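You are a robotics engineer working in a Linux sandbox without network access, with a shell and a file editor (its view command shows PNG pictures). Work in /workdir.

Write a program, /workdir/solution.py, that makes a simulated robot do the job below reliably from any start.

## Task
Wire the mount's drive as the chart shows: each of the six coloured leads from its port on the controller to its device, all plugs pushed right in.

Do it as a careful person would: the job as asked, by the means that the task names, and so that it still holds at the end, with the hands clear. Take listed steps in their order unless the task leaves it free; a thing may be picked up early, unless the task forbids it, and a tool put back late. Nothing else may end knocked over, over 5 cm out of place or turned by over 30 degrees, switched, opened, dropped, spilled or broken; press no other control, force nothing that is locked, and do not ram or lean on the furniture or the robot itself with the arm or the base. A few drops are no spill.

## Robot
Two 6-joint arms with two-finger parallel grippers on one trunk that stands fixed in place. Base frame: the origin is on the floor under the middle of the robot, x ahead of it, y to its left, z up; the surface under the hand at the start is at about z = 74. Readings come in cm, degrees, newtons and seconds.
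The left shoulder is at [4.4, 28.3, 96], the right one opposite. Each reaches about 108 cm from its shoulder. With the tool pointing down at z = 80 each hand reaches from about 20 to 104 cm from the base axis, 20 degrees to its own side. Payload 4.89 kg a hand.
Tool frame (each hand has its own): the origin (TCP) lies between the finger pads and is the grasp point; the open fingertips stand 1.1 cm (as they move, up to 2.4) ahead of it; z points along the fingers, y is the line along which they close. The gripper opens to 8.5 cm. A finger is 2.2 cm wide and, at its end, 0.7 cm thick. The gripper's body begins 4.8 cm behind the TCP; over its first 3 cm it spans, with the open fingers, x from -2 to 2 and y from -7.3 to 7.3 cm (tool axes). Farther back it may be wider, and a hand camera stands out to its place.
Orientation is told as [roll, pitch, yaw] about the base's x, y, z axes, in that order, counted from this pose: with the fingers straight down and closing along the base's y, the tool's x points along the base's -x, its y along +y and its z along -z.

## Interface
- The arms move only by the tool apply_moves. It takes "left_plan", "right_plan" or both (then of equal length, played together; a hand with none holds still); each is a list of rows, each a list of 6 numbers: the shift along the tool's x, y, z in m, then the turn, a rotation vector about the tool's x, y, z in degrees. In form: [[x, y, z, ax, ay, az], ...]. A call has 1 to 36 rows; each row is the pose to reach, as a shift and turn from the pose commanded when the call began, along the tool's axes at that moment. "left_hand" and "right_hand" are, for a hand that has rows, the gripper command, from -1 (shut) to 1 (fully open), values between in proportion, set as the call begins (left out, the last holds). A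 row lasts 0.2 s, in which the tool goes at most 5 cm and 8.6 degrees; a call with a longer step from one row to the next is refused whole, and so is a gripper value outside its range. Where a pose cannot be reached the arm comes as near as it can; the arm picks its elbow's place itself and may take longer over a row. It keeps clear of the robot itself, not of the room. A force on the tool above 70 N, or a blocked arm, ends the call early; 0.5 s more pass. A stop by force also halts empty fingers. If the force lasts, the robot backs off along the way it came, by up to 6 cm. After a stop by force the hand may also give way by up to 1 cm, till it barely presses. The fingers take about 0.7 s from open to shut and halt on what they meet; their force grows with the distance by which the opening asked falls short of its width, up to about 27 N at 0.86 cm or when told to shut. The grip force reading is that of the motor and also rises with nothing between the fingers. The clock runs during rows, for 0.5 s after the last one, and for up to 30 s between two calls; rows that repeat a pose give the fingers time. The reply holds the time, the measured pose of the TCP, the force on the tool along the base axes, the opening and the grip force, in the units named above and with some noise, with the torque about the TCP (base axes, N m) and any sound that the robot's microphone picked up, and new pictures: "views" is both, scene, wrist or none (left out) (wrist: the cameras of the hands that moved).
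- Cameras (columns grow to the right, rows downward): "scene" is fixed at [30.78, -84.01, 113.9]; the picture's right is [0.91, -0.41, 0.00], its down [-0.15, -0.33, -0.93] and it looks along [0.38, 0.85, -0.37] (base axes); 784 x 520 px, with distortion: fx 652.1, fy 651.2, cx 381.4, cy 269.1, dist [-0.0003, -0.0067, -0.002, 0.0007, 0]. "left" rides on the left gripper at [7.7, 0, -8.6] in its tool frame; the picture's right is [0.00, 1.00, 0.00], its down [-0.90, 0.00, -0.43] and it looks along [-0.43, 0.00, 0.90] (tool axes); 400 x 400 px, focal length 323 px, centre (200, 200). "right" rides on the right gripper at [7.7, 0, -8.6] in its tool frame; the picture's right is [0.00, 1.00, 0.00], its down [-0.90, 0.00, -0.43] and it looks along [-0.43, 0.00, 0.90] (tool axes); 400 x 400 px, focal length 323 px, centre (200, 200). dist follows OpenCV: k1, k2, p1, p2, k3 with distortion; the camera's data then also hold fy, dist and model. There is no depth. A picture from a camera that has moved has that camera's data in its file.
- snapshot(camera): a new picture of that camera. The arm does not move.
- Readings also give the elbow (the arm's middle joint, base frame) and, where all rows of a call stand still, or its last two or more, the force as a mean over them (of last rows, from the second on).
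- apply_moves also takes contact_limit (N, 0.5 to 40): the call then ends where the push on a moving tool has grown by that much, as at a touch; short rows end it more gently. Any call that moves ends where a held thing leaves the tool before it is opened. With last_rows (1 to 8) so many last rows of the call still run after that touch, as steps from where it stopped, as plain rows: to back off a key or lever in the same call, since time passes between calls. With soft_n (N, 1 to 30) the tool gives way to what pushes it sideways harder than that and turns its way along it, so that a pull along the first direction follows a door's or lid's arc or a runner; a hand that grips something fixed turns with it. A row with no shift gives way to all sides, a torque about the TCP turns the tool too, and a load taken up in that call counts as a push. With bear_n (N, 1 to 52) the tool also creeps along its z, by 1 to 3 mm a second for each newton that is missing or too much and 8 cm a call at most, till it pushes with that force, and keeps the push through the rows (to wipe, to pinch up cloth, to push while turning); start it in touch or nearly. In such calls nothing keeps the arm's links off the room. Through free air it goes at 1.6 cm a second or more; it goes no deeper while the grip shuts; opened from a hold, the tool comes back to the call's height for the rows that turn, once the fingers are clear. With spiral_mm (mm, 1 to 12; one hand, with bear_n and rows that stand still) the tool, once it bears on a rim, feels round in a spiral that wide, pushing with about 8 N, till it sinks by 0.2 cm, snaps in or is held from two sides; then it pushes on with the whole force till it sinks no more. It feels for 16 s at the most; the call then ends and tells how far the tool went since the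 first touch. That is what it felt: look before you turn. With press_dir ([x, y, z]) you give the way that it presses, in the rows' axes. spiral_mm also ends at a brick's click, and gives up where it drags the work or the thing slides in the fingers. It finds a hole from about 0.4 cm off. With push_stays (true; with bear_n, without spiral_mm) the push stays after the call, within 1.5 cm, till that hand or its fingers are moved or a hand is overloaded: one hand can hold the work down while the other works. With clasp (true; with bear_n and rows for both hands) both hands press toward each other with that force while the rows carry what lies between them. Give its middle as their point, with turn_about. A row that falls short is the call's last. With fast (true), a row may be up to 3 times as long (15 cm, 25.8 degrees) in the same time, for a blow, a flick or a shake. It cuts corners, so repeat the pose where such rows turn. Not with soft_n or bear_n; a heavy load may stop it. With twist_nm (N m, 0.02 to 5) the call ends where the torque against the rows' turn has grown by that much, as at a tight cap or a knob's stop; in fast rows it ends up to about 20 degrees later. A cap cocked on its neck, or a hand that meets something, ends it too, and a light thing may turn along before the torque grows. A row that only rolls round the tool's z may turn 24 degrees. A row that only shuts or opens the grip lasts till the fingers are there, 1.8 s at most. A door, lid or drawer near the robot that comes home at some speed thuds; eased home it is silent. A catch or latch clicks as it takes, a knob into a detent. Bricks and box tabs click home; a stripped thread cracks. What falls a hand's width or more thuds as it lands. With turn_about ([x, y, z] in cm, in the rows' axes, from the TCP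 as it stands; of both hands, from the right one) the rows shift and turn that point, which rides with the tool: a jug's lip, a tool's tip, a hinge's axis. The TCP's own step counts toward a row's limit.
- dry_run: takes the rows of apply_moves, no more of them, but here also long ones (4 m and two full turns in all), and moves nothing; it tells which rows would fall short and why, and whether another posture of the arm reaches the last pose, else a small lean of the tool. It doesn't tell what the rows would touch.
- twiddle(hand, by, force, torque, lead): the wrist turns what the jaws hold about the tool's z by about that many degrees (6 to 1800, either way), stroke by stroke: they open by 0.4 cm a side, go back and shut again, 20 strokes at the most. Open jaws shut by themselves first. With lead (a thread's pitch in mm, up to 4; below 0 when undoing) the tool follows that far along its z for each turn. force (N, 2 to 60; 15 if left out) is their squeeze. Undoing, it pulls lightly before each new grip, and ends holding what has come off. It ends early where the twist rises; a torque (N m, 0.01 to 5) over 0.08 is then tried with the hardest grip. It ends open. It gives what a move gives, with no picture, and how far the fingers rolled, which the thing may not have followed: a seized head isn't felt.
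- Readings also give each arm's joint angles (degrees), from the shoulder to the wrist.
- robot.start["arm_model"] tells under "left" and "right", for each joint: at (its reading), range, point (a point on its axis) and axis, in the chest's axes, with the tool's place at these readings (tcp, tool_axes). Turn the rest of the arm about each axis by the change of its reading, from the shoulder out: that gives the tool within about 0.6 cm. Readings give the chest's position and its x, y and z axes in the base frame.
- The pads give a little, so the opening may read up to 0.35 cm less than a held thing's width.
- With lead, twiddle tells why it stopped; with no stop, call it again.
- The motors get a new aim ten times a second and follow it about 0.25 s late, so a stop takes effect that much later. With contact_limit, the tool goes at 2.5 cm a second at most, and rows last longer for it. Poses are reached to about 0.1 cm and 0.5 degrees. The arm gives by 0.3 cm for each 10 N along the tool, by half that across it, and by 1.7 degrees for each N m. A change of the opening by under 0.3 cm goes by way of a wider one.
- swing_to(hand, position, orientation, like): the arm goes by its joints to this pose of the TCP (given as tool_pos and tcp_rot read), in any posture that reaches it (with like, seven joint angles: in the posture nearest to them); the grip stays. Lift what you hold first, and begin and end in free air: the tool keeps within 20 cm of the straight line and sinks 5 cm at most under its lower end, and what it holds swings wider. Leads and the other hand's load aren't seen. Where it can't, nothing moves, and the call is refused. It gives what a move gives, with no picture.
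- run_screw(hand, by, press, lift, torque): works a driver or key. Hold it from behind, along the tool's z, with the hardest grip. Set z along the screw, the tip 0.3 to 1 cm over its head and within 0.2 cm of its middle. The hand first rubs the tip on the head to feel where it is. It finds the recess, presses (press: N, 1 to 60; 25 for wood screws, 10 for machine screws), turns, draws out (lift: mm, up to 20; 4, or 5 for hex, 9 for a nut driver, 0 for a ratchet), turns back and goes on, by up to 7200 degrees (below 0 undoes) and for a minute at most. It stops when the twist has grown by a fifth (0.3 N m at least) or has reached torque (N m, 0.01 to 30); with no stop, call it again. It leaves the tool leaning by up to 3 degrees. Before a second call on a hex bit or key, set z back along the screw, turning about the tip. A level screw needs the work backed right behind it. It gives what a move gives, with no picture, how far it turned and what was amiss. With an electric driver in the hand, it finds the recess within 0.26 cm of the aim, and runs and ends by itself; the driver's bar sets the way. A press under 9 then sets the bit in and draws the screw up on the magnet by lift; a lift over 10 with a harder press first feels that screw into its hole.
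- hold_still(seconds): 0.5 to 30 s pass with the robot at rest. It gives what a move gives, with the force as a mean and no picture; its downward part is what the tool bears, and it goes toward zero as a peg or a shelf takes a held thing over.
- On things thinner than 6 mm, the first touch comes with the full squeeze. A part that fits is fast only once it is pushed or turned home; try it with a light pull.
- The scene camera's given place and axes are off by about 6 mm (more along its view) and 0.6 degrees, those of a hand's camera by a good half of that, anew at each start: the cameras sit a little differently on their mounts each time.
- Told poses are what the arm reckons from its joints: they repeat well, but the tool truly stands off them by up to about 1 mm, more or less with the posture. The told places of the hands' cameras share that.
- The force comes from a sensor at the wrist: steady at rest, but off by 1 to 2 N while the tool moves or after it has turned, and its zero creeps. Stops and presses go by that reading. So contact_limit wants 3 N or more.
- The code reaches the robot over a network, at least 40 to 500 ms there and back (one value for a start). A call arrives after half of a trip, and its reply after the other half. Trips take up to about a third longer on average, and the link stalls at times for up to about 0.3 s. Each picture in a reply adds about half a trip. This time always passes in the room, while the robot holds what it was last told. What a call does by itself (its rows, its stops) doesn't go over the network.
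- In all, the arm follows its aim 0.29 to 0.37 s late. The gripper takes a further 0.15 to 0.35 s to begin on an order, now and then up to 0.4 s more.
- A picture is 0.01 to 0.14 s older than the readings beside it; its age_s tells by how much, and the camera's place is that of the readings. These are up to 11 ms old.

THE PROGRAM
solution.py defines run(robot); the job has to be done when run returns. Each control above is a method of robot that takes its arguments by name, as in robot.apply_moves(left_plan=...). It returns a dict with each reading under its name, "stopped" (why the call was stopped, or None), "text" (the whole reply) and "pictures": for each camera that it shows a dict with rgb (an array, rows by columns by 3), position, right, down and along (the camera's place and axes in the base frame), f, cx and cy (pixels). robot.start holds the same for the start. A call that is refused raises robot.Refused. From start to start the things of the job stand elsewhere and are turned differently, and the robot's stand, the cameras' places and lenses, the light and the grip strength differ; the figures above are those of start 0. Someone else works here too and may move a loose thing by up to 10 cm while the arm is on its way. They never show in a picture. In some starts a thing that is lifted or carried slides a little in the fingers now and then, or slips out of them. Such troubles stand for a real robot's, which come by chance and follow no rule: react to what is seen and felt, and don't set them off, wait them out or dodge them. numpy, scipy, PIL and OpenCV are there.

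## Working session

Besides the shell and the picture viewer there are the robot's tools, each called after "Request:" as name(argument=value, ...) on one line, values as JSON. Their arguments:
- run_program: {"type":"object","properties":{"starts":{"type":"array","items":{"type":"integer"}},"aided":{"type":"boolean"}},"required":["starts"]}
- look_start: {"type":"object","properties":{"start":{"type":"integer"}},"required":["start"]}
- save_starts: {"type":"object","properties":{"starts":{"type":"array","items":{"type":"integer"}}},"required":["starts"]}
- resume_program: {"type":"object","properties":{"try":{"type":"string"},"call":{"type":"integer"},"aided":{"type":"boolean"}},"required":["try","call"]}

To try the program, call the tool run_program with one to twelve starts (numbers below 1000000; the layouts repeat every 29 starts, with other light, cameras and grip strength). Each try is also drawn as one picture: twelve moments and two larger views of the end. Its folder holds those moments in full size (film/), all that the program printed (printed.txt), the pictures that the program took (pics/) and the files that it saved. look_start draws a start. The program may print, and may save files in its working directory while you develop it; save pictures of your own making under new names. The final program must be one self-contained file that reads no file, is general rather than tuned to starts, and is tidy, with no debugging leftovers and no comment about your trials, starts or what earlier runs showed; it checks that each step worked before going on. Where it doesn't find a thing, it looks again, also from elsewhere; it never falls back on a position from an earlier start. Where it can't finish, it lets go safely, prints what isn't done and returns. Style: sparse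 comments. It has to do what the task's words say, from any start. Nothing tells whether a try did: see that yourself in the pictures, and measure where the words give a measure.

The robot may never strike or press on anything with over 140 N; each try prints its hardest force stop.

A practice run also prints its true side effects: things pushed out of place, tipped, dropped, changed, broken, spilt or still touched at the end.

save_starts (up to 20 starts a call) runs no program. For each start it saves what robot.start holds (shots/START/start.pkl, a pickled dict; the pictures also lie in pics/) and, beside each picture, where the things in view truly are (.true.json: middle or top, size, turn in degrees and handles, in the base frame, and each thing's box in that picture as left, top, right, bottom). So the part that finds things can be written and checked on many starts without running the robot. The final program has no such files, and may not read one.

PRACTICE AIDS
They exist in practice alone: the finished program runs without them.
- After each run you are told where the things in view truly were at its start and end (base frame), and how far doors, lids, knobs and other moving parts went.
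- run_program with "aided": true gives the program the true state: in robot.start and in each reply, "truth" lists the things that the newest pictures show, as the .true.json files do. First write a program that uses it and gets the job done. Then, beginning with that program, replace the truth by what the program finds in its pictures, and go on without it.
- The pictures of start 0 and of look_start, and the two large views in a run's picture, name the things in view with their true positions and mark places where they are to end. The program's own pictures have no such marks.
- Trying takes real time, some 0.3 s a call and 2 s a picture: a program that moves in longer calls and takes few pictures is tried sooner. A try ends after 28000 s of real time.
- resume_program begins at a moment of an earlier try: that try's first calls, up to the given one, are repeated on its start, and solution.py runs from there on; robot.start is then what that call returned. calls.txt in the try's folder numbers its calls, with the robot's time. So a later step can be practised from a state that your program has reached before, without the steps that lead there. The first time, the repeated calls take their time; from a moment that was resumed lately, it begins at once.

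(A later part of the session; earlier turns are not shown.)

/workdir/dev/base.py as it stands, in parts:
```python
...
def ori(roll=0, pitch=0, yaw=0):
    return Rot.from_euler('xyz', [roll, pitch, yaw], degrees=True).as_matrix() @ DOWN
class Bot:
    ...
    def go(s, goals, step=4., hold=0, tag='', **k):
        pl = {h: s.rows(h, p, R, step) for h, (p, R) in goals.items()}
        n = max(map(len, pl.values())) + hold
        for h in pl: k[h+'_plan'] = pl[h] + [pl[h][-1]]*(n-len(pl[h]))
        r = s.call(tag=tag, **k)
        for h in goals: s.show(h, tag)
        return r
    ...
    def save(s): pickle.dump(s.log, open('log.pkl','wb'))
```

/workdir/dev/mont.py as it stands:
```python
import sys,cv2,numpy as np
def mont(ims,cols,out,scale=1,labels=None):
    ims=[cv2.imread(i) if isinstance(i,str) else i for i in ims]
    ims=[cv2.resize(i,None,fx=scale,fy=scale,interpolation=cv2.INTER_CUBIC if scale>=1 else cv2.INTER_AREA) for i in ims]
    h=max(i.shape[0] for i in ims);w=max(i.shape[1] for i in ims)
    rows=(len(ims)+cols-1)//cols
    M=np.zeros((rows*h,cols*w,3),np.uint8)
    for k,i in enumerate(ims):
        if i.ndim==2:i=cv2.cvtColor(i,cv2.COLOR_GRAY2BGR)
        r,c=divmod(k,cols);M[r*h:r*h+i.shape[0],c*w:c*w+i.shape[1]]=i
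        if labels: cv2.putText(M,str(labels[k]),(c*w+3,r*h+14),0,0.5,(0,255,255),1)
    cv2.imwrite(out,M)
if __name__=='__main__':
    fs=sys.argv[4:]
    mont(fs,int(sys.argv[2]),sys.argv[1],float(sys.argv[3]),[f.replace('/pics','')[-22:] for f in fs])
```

Request:
run_program(starts=[0], aided=true)

```text
start 0: the program ran to its end; ended at 39 s after 19 calls; force stops 0; side effects: none; picture: runs/004_start0/film.png
truly, at the start (base frame, cm): red lead middle [54.8, 16.8, 74.3]; red plug middle [66.2, 14.4, 74.7], turned -118.0 degrees; red plug middle [63.2, 8.7, 74.7], turned -118.0 degrees; yellow lead middle [62.4, 20.3, 74.3]; yellow plug middle [71.6, 22.5, 74.7], turned -66.0 degrees; yellow plug middle [74.3, 16.7, 74.7], turned -66.0 degrees; blue lead middle [63.0, -11.8, 74.4]; blue plug middle [74.1, -6.7, 74.7], turned -79.0 degrees; blue plug middle [74.5, -13.0, 74.7], turned -82.0 degrees; green lead middle [62.3, 2.8, 74.3]; green plug middle [74.1, 4.7, 74.7], turned -97.0 degrees; green plug middle [73.4, -1.7, 74.7], turned -97.0 degrees; white lead middle [53.5, -40.9, 74.3]; white plug middle [61.2, -32.0, 74.7], turned -57.0 degrees; white plug middle [64.7, -37.4, 74.7], turned -57.0 degrees; purple lead middle [58.1, -17.9, 74.4]
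truly, at the end (base frame, cm): red lead middle [54.8, 16.8, 74.3]; red plug middle [66.2, 14.4, 74.7], turned -118.0 degrees; red plug middle [63.2, 8.7, 74.7], turned -118.0 degrees; yellow lead middle [62.4, 20.3, 74.3]; yellow plug middle [71.6, 22.5, 74.7], turned -66.0 degrees; yellow plug middle [74.3, 16.7, 74.7], turned -66.0 degrees; blue lead middle [63.0, -11.8, 74.4]; blue plug middle [74.5, -13.0, 74.7], turned -82.0 degrees; green lead middle [62.3, 2.8, 74.3]; green plug middle [74.1, 4.7, 74.7], turned -97.0 degrees; green plug middle [73.4, -1.7, 74.7], turned -97.0 degrees; white lead middle [53.5, -40.9, 74.3]; white plug middle [61.2, -32.0, 74.7], turned -57.0 degrees; white plug middle [64.7, -37.4, 74.7], turned -57.0 degrees; purple lead middle [58.1, -17.9, 74.4]; purple plug middle [70.0, -18.1, 74.7], turned -104.0 degrees
.3, 1.1] T [0.17, 0.12, 0.06] o 8.51 0.1 None {}
t: 12.2
left_tool_pos: [76.5, 9.98, 80.53]
left_tcp_rot: [0.1, -30.3, 0.2]
left_contact_force: [-0.5, -0.9, -0.8]
left_mean force: [-0.6, -0.88, -0.91]
left_ft_torque: [0.09, -0.14, 0.03]
left_opening: 8.51
left_grip_force: 0.1
left_joint angles: [17.3, 45.5, 0.0, 92.7, 167.3, 98.9, 15.2]
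left_elbow: [34.72, 32.3, 125.8]
right_tool_pos: [76.49, -25.01, 80.41]
right_tcp_rot: [0.1, -30.1, -0.1]
right_contact_force: [0.8, -1.3, 1.1]
right_mean force: [1.22, -1.18, 0.63]
right_ft_torque: [0.17, 0.12, 0.06]
right_opening: 8.51
right_grip_force: 0.1
right_joint angles: [3.5, 40.8, 0.0, 103.6, 174.5, 91.7, 3.1]
right_elbow: [33.71, -39.6, 128.18]
left joints allow a turn about the tool's z of: [190.0, -160.0]
right joints allow a turn about the tool's z of: [170.0, -170.0]
chest position: [-0.0, -0.02, 96.0]
chest axes: [[1.0, 0.0, 0.0], [0.0, 1.0, 0.0], [0.0, 0.0, 1.0]]
 left 15.0 [65.05, 30.03, 89.93] [0.0, 0.1, -0.1] F [-0.1, -0.1, 0.0] T [0.02, -0.04, -0.02] o 8.51 0.2 None {}
 right 15.0 [73.98, -15.98, 84.05] [-0.1, -34.7, 0.0] F [1.2, -1.8, 0.7] T [0.2, 0.14, 0.13] o 8.51 0.0 None {}
 right 16.7 [74.04, -14.03, 83.94] [0.2, -35.3, -0.2] F [0.8, -2.0, 0.9] T [0.22, 0.09, 0.16] o 8.51 0.1 None {}
 right 18.4 [76.46, -13.95, 80.55] [-0.2, -29.9, 0.3] F [0.7, -1.4, 0.6] T [0.16, 0.08, 0.1] o 8.51 0.1 None {}
 right 20.3 [73.95, -6.02, 83.97] [0.0, -35.2, 0.2] F [1.2, -2.2, 0.8] T [0.24, 0.13, 0.15] o 8.51 0.0 None {}
 right 22.0 [76.58, -6.03, 80.49] [0.2, -29.8, -0.4] F [0.7, -1.0, 1.0] T [0.13, 0.11, 0.06] o 8.51 0.1 None {}
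 right 24.0 [73.99, 2.0, 84.02] [-0.1, -35.1, 0.1] F [0.6, -1.9, 0.1] T [0.24, 0.01, 0.13] o 8.51 0.0 None {}
 right 25.7 [76.45, 2.01, 80.5] [0.1, -29.9, -0.1] F [0.9, -1.2, 1.1] T [0.13, 0.15, 0.07] o 8.51 0.0 None {}
 right 27.8 [76.02, 1.49, 77.96] [-0.2, -0.1, 0.1] F [0.5, 0.0, -0.1] T [-0.01, 0.06, 0.01] o 8.51 0.0 None {}
 right 29.8 [76.02, -10.03, 77.96] [-0.2, -0.1, 0.1] F [-0.1, 0.7, 0.2] T [-0.11, 0.0, 0.02] o 8.51 0.1 None {}
 right 31.7 [71.93, -19.97, 78.01] [0.4, 0.1, 0.1] F [0.6, 0.5, -0.3] T [-0.07, 0.07, 0.0] o 8.51 0.0 None {}
 right 34.0 [65.97, -34.98, 78.04] [0.0, 0.2, 0.1] F [0.5, 0.6, 0.0] T [-0.09, 0.08, 0.02] o 8.51 0.1 None {}
 left 36.3 [75.02, 19.5, 78.05] [0.0, 0.1, -0.1] F [-0.1, 0.2, 0.4] T [-0.04, -0.01, -0.01] o 8.51 0.0 None {}
 left 38.5 [66.98, 11.44, 78.05] [0.0, 0.1, -0.1] F [0.5, 0.3, 0.0] T [-0.04, 0.07, -0.03] o 8.51 0.2 None {}
36.86631488800049
```

```bash
cd /workdir; ls runs/004_start0 runs/004_start0/pics; head -5 runs/004_start0/calls.txt | cut -c1-300; cd runs/004_start0/pics; python3 /workdir/dev/mont.py /workdir/v/a.png 4 1.1 $(ls *.png | grep -v scene| sed -n 1,16p);  python3 /workdir/dev/mont.py /workdir/v/b.png 4 1.1 $(ls *.png | grep -v scene| sed -n 17,32p)
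```

```text
runs/004_start0:
calls.txt
film
film.png
log.pkl
pics
printed.txt
solution.py

runs/004_start0/pics:
000_left.json
000_left.png
000_right.json
000_right.png
000_scene.json
000_scene.png
001_left.json
001_left.png
001_right.json
001_right.png
002_left.json
002_left.png
002_right.json
002_right.png
003_left.json
003_left.png
003_right.json
003_right.png
005_left.json
005_left.png
005_right.json
005_right.png
006_left.json
006_left.png
006_right.json
006_right.png
007_left.json
007_left.png
007_right.json
007_right.png
009_left.json
009_left.png
009_right.json
009_right.png
009_scene.json
009_scene.png
010_right.json
010_right.png
011_right.json
011_right.png
012_right.json
012_right.png
014_right.json
014_right.png
015_right.json
015_right.png
016_right.json
016_right.png
018_right.json
018_right.png
019_right.json
019_right.png
020_right.json
020_right.png
022_right.json
022_right.png
023_left.json
023_left.png
023_scene.json
023_scene.png
024_left.json
024_left.png
024_scene.json
024_scene.png
1 2.8 s apply_moves
2 4.6 s apply_moves
3 6.6 s apply_moves
4 8.4 s apply_moves
5 10.4 s apply_moves
```

View /workdir/v/a.png

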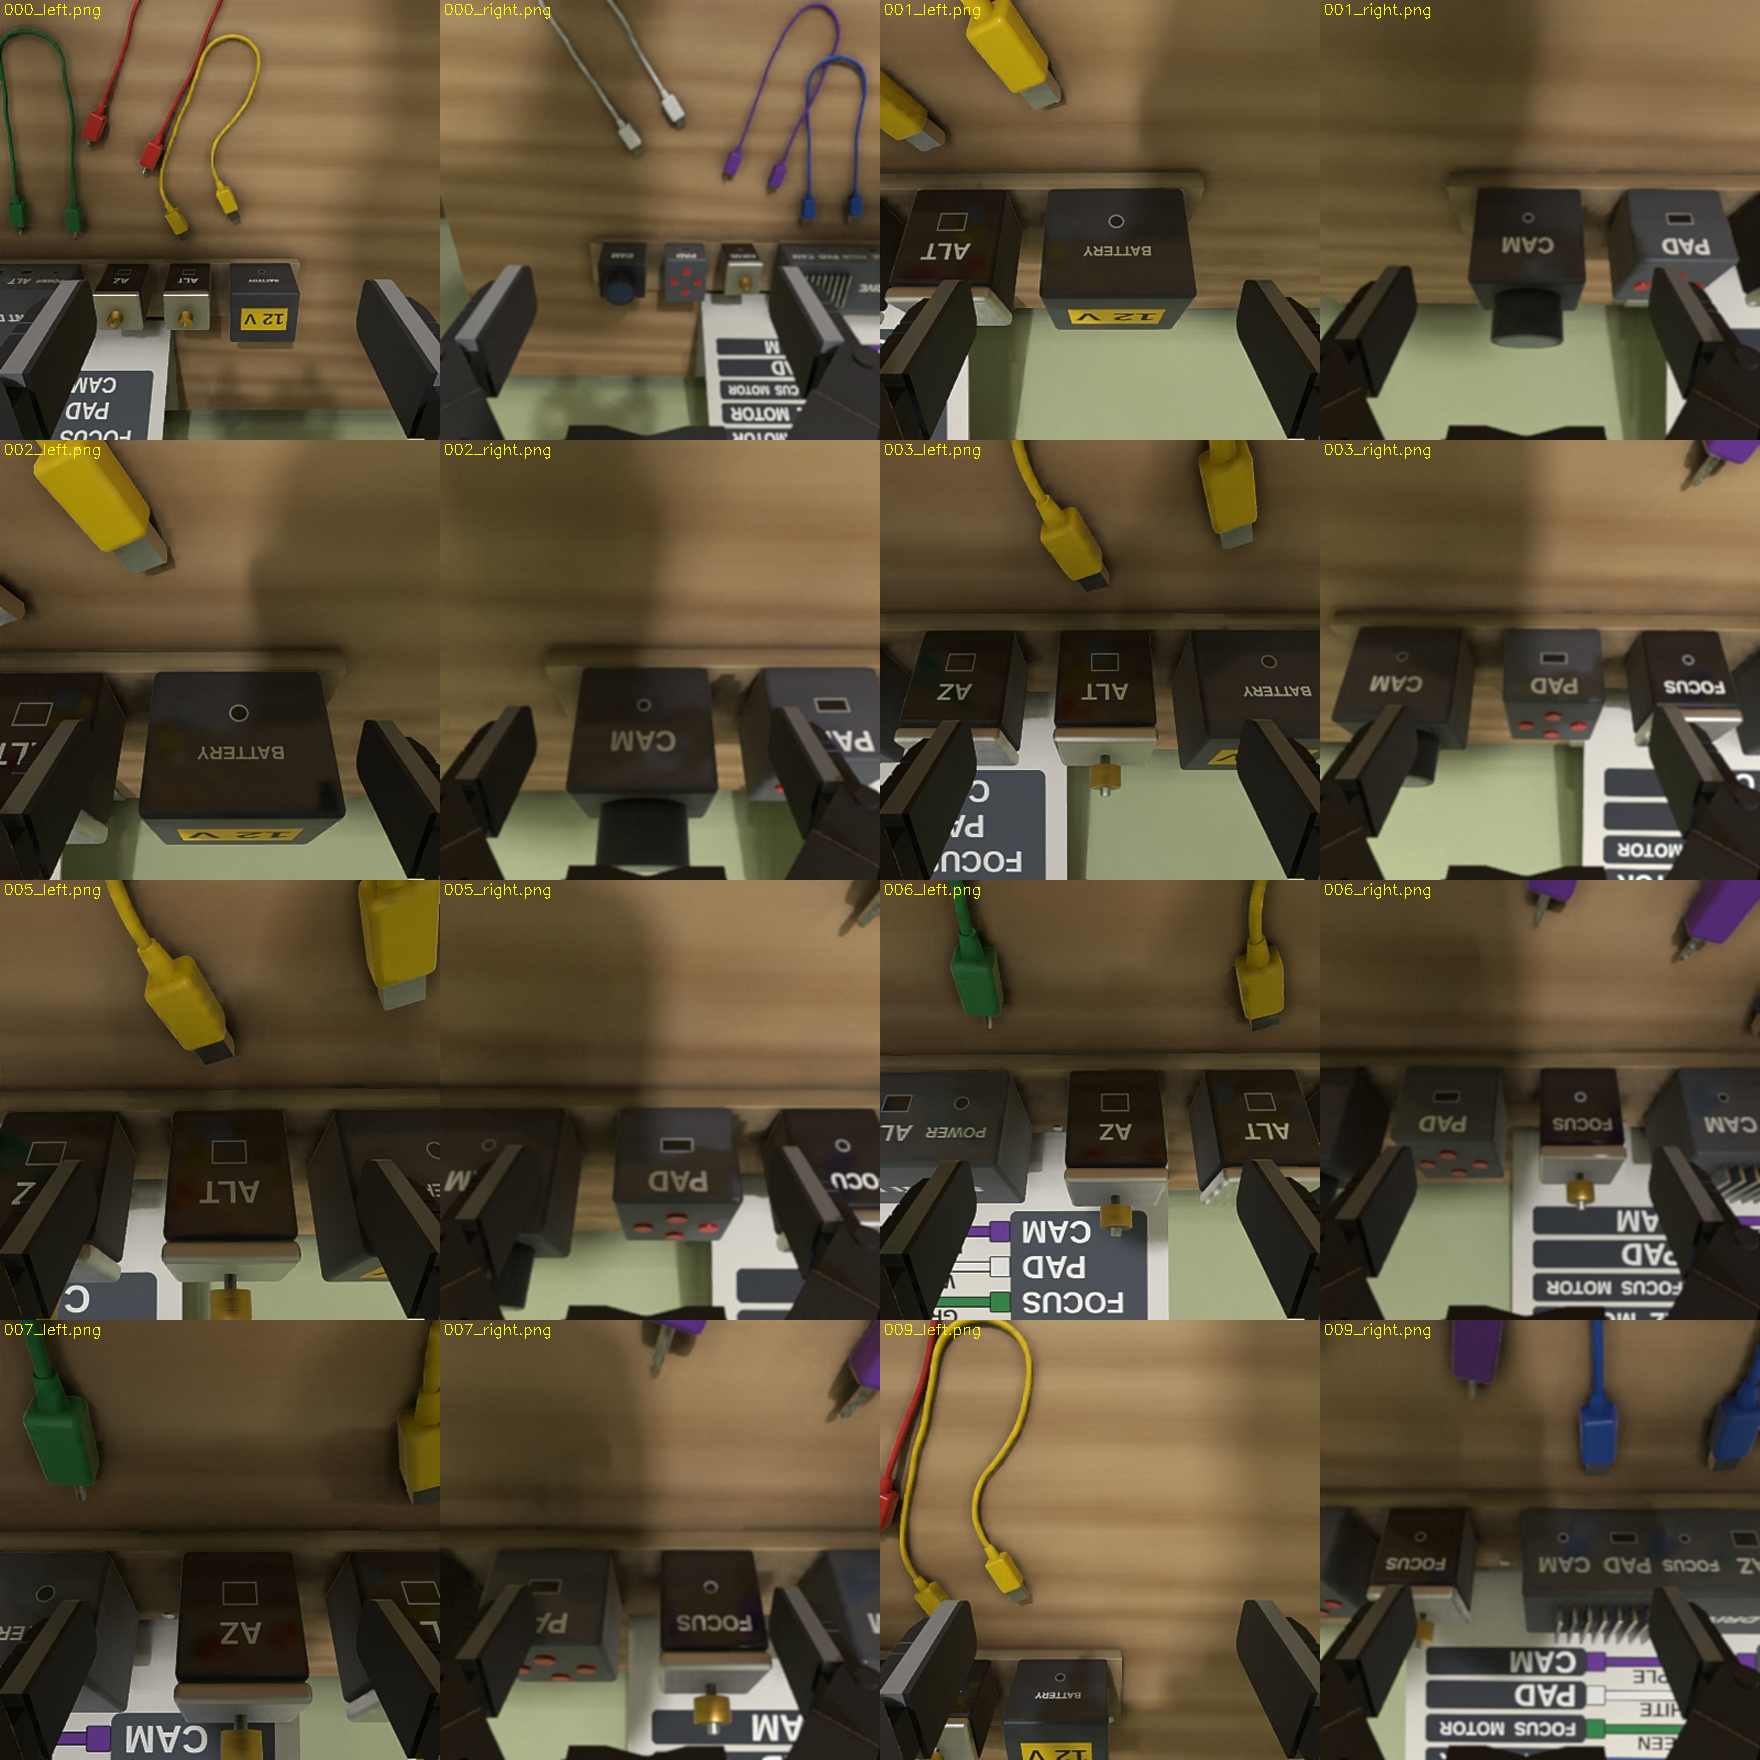

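View /workdir/v/b.png

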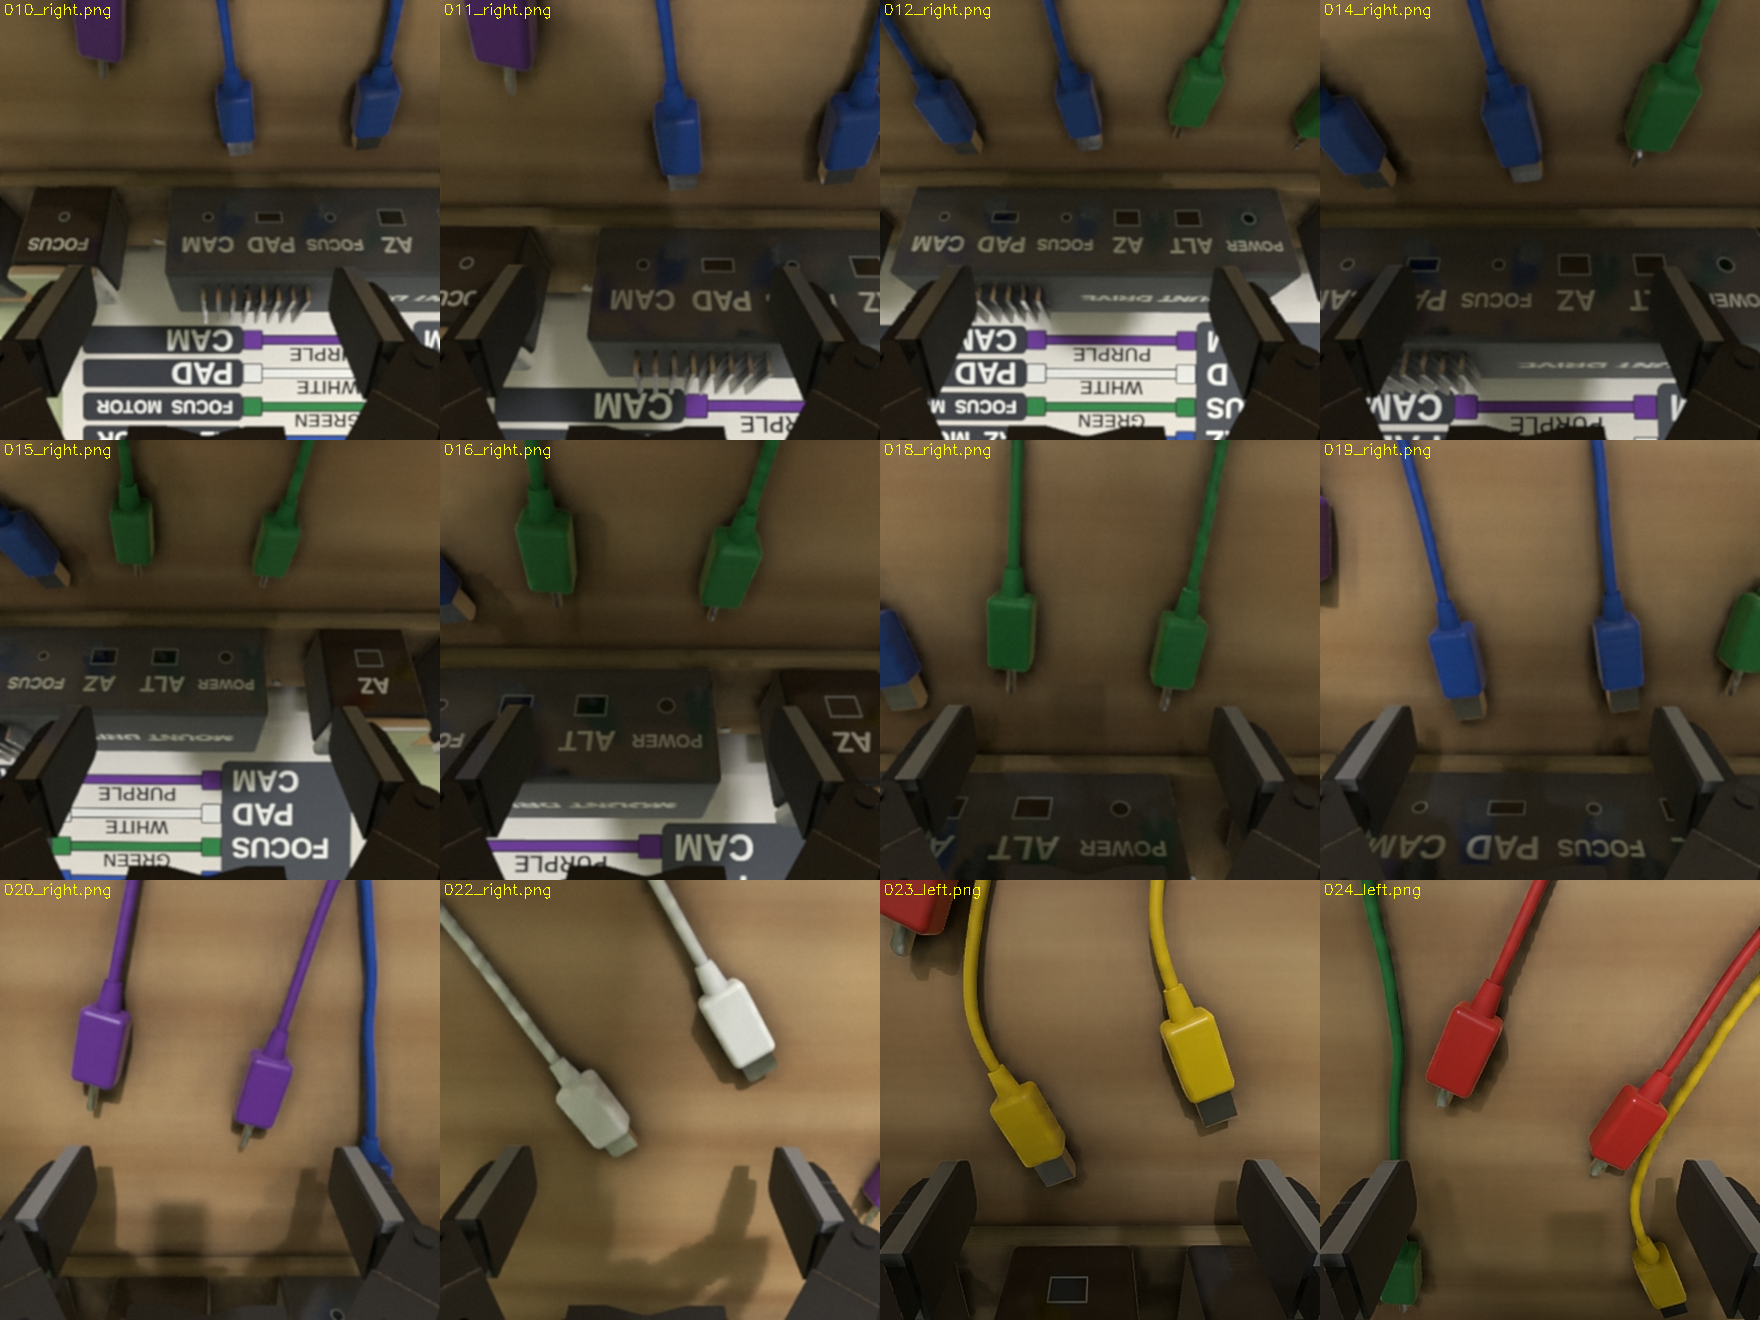

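```bash
cd /workdir; python3 - <<'E'
import pickle,numpy as np,sys
sys.path.insert(0,'dev')
from base import *
np.set_printoptions(precision=4,suppress=True,linewidth=200)
for s in range(0,32,2):
    d=pickle.load(open(f'shots/{s}/start.pkl','rb'))
    for h in ('left','right')[:1+(s<4)]:
        p=d['pictures'][h];R=ori(*d[h+'_tcp_rot'])
        print(s,h,d[h+'_tool_pos'],R.T@(p['position']-d[h+'_tool_pos']),R.T@p['along'],p['f'],p['cx'],p['cy'],p.get('dist'),p['rgb'].shape)
E
python3 dev/mont.py v/a.png 6 0.7 shots/{1,2,3,4,5,6,7,8,9,10,17,19,21,27,29}/pics/000_{right,left}.png
```

```text
0 left [63.5, 22.02, 104.15] [ 7.6548  0.1233 -8.5667] [-0.4317  0.0003  0.9019] 323.3 200.0 200.0 None (400, 400, 3)
0 right [62.6, -33.79, 110.26] [ 7.7402 -0.1065 -8.64  ] [-0.4314 -0.0009  0.9022] 323.3 200.0 200.0 None (400, 400, 3)
2 left [52.53, 19.57, 103.39] [ 7.78 -0.01 -8.58] [-0.4297 -0.0004  0.903 ] 323.3 200.0 200.0 None (400, 400, 3)
2 right [51.95, -20.96, 110.46] [ 7.59    0.0451 -8.6299] [-0.4298 -0.0004  0.903 ] 323.3 200.0 200.0 None (400, 400, 3)
4 left [63.39, 16.27, 102.03] [ 7.79  0.   -8.58] [-0.4307  0.0009  0.9025] 323.3 200.0 200.0 None (400, 400, 3)
6 left [54.09, 14.66, 110.45] [ 7.63   -0.045  -8.5901] [-0.43    0.0003  0.9028] 323.3 200.0 200.0 None (400, 400, 3)
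8 left [58.01, 13.07, 107.19] [ 7.725   0.11   -8.5935] [-0.4296 -0.0007  0.903 ] 323.3 200.0 200.0 None (400, 400, 3)
10 left [53.86, 15.67, 108.03] [ 7.65 -0.11 -8.59] [-0.428   0.      0.9039] 323.3 200.0 200.0 None (400, 400, 3)
12 left [54.13, 14.5, 111.46] [ 7.6902  0.0966 -8.59  ] [-0.4297 -0.0004  0.903 ] 323.3 200.0 200.0 None (400, 400, 3)
14 left [54.61, 12.73, 102.77] [ 7.78    0.045  -8.6201] [-0.4311  0.0009  0.9023] 323.3 200.0 200.0 None (400, 400, 3)
16 left [54.44, 13.39, 108.42] [ 7.57  0.01 -8.6 ] [-0.4291  0.0007  0.9033] 323.3 200.0 200.0 None (400, 400, 3)
18 left [53.33, 17.3, 112.38] [ 7.5751 -0.0351 -8.5633] [-0.4289 -0.0023  0.9033] 323.3 200.0 200.0 None (400, 400, 3)
20 left [64.62, 15.78, 105.63] [ 7.66   -0.075  -8.6099] [-0.4294 -0.001   0.9031] 323.3 200.0 200.0 None (400, 400, 3)
22 left [53.71, 15.96, 108.52] [ 7.7  -0.07 -8.6 ] [-0.4318  0.0001  0.902 ] 323.3 200.0 200.0 None (400, 400, 3)
24 left [54.68, 12.29, 110.79] [ 7.75  0.08 -8.6 ] [-0.4298 -0.0007  0.903 ] 323.3 200.0 200.0 None (400, 400, 3)
26 left [59.54, 18.2, 106.19] [ 7.6448  0.1034 -8.6034] [-0.4305 -0.0007  0.9026] 323.3 200.0 200.0 None (400, 400, 3)
28 left [52.28, 20.19, 111.11] [ 7.56  0.01 -8.59] [-0.4293 -0.0012  0.9032] 323.3 200.0 200.0 None (400, 400, 3)
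30 left [60.73, 12.92, 103.72] [ 7.62  0.08 -8.58] [-0.4302 -0.0005  0.9027] 323.3 200.0 200.0 None (400, 400, 3)
```

View /workdir/v/a.png

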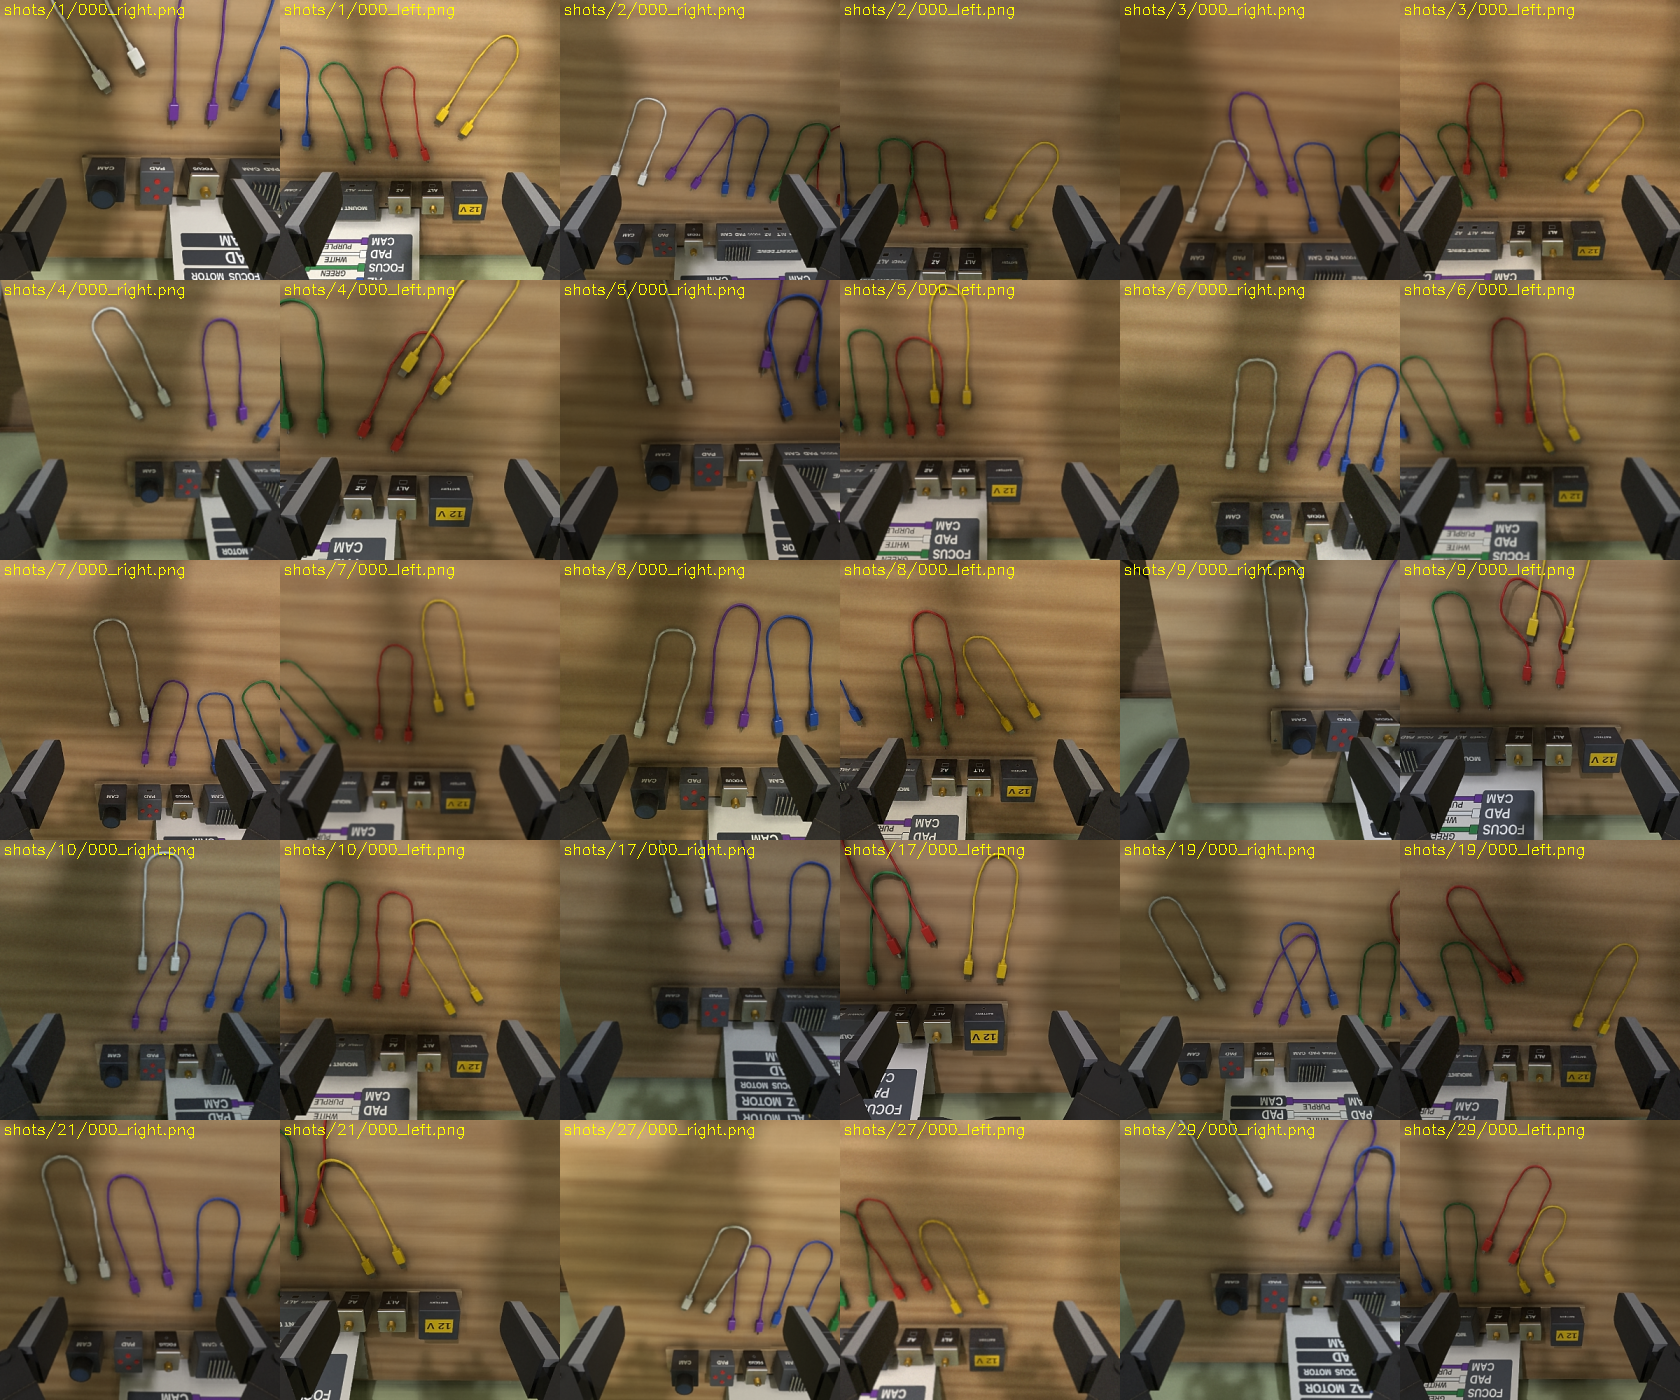

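```bash
cd /workdir; cat >> dev/base.py <<'E'
CAM_P=np.array([7.7,0,-8.6]); CAM_R=np.array([[0,1,0],[-.9028,0,-.43],[-.43,0,.9028]]).T
def aim(target,dist,az,tilt,roll):
    R=ori(0,-(tilt-25.47),az)
    along=R@CAM_R[:,2]
    R=Rot.from_rotvec(along*roll,degrees=True).as_matrix()@R
    return np.array(target)-along*dist-R@CAM_P,R
E
cat dev/base.py > solution.py; cat >> solution.py <<'E'
def run(robot):
    b=Bot(robot)
    t0=time.time()
    T={'left':[82,13,79],'right':[82,-25,79]}
    for v in [(30,0,45,0),(23,0,45,0),(26,0,65,0),(28,28,55,0),(28,25,45,35),(28,0,45,40),(28,-25,45,35),(28,-28,55,0),(28,-25,45,-35),(28,0,45,-40),(28,25,45,-35),(28,30,28,0),(28,0,22,0),(28,-30,28,0)]:
        b.go({h:aim(T[h],*v) for h in T},hold=3,views='wrist',tag='cal')
    for y in (28,22,16,10,4,-2):
        b.go({'left':([74,y,83],ori(0,-35)),'right':([74,y-36,83],ori(0,-35))},hold=3,views='wrist',tag='front')
    for y in (-2,8,18,28):
        b.go({'left':([76,y,88],ori(0,0)),'right':([76,y-36,88],ori(0,0))},hold=3,views='wrist',tag='top')
    for o in (1,0.3,-0.3,-0.62,-1):
        b.go({'left':([55,38,90],ori(0,0)),'right':([50,-28,90],ori(0,0))},hold=5,views='wrist',tag='fing',left_hand=o,right_hand=o)
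    print(time.time()-t0)
    b.save()
E
```

```text
(no output)
```

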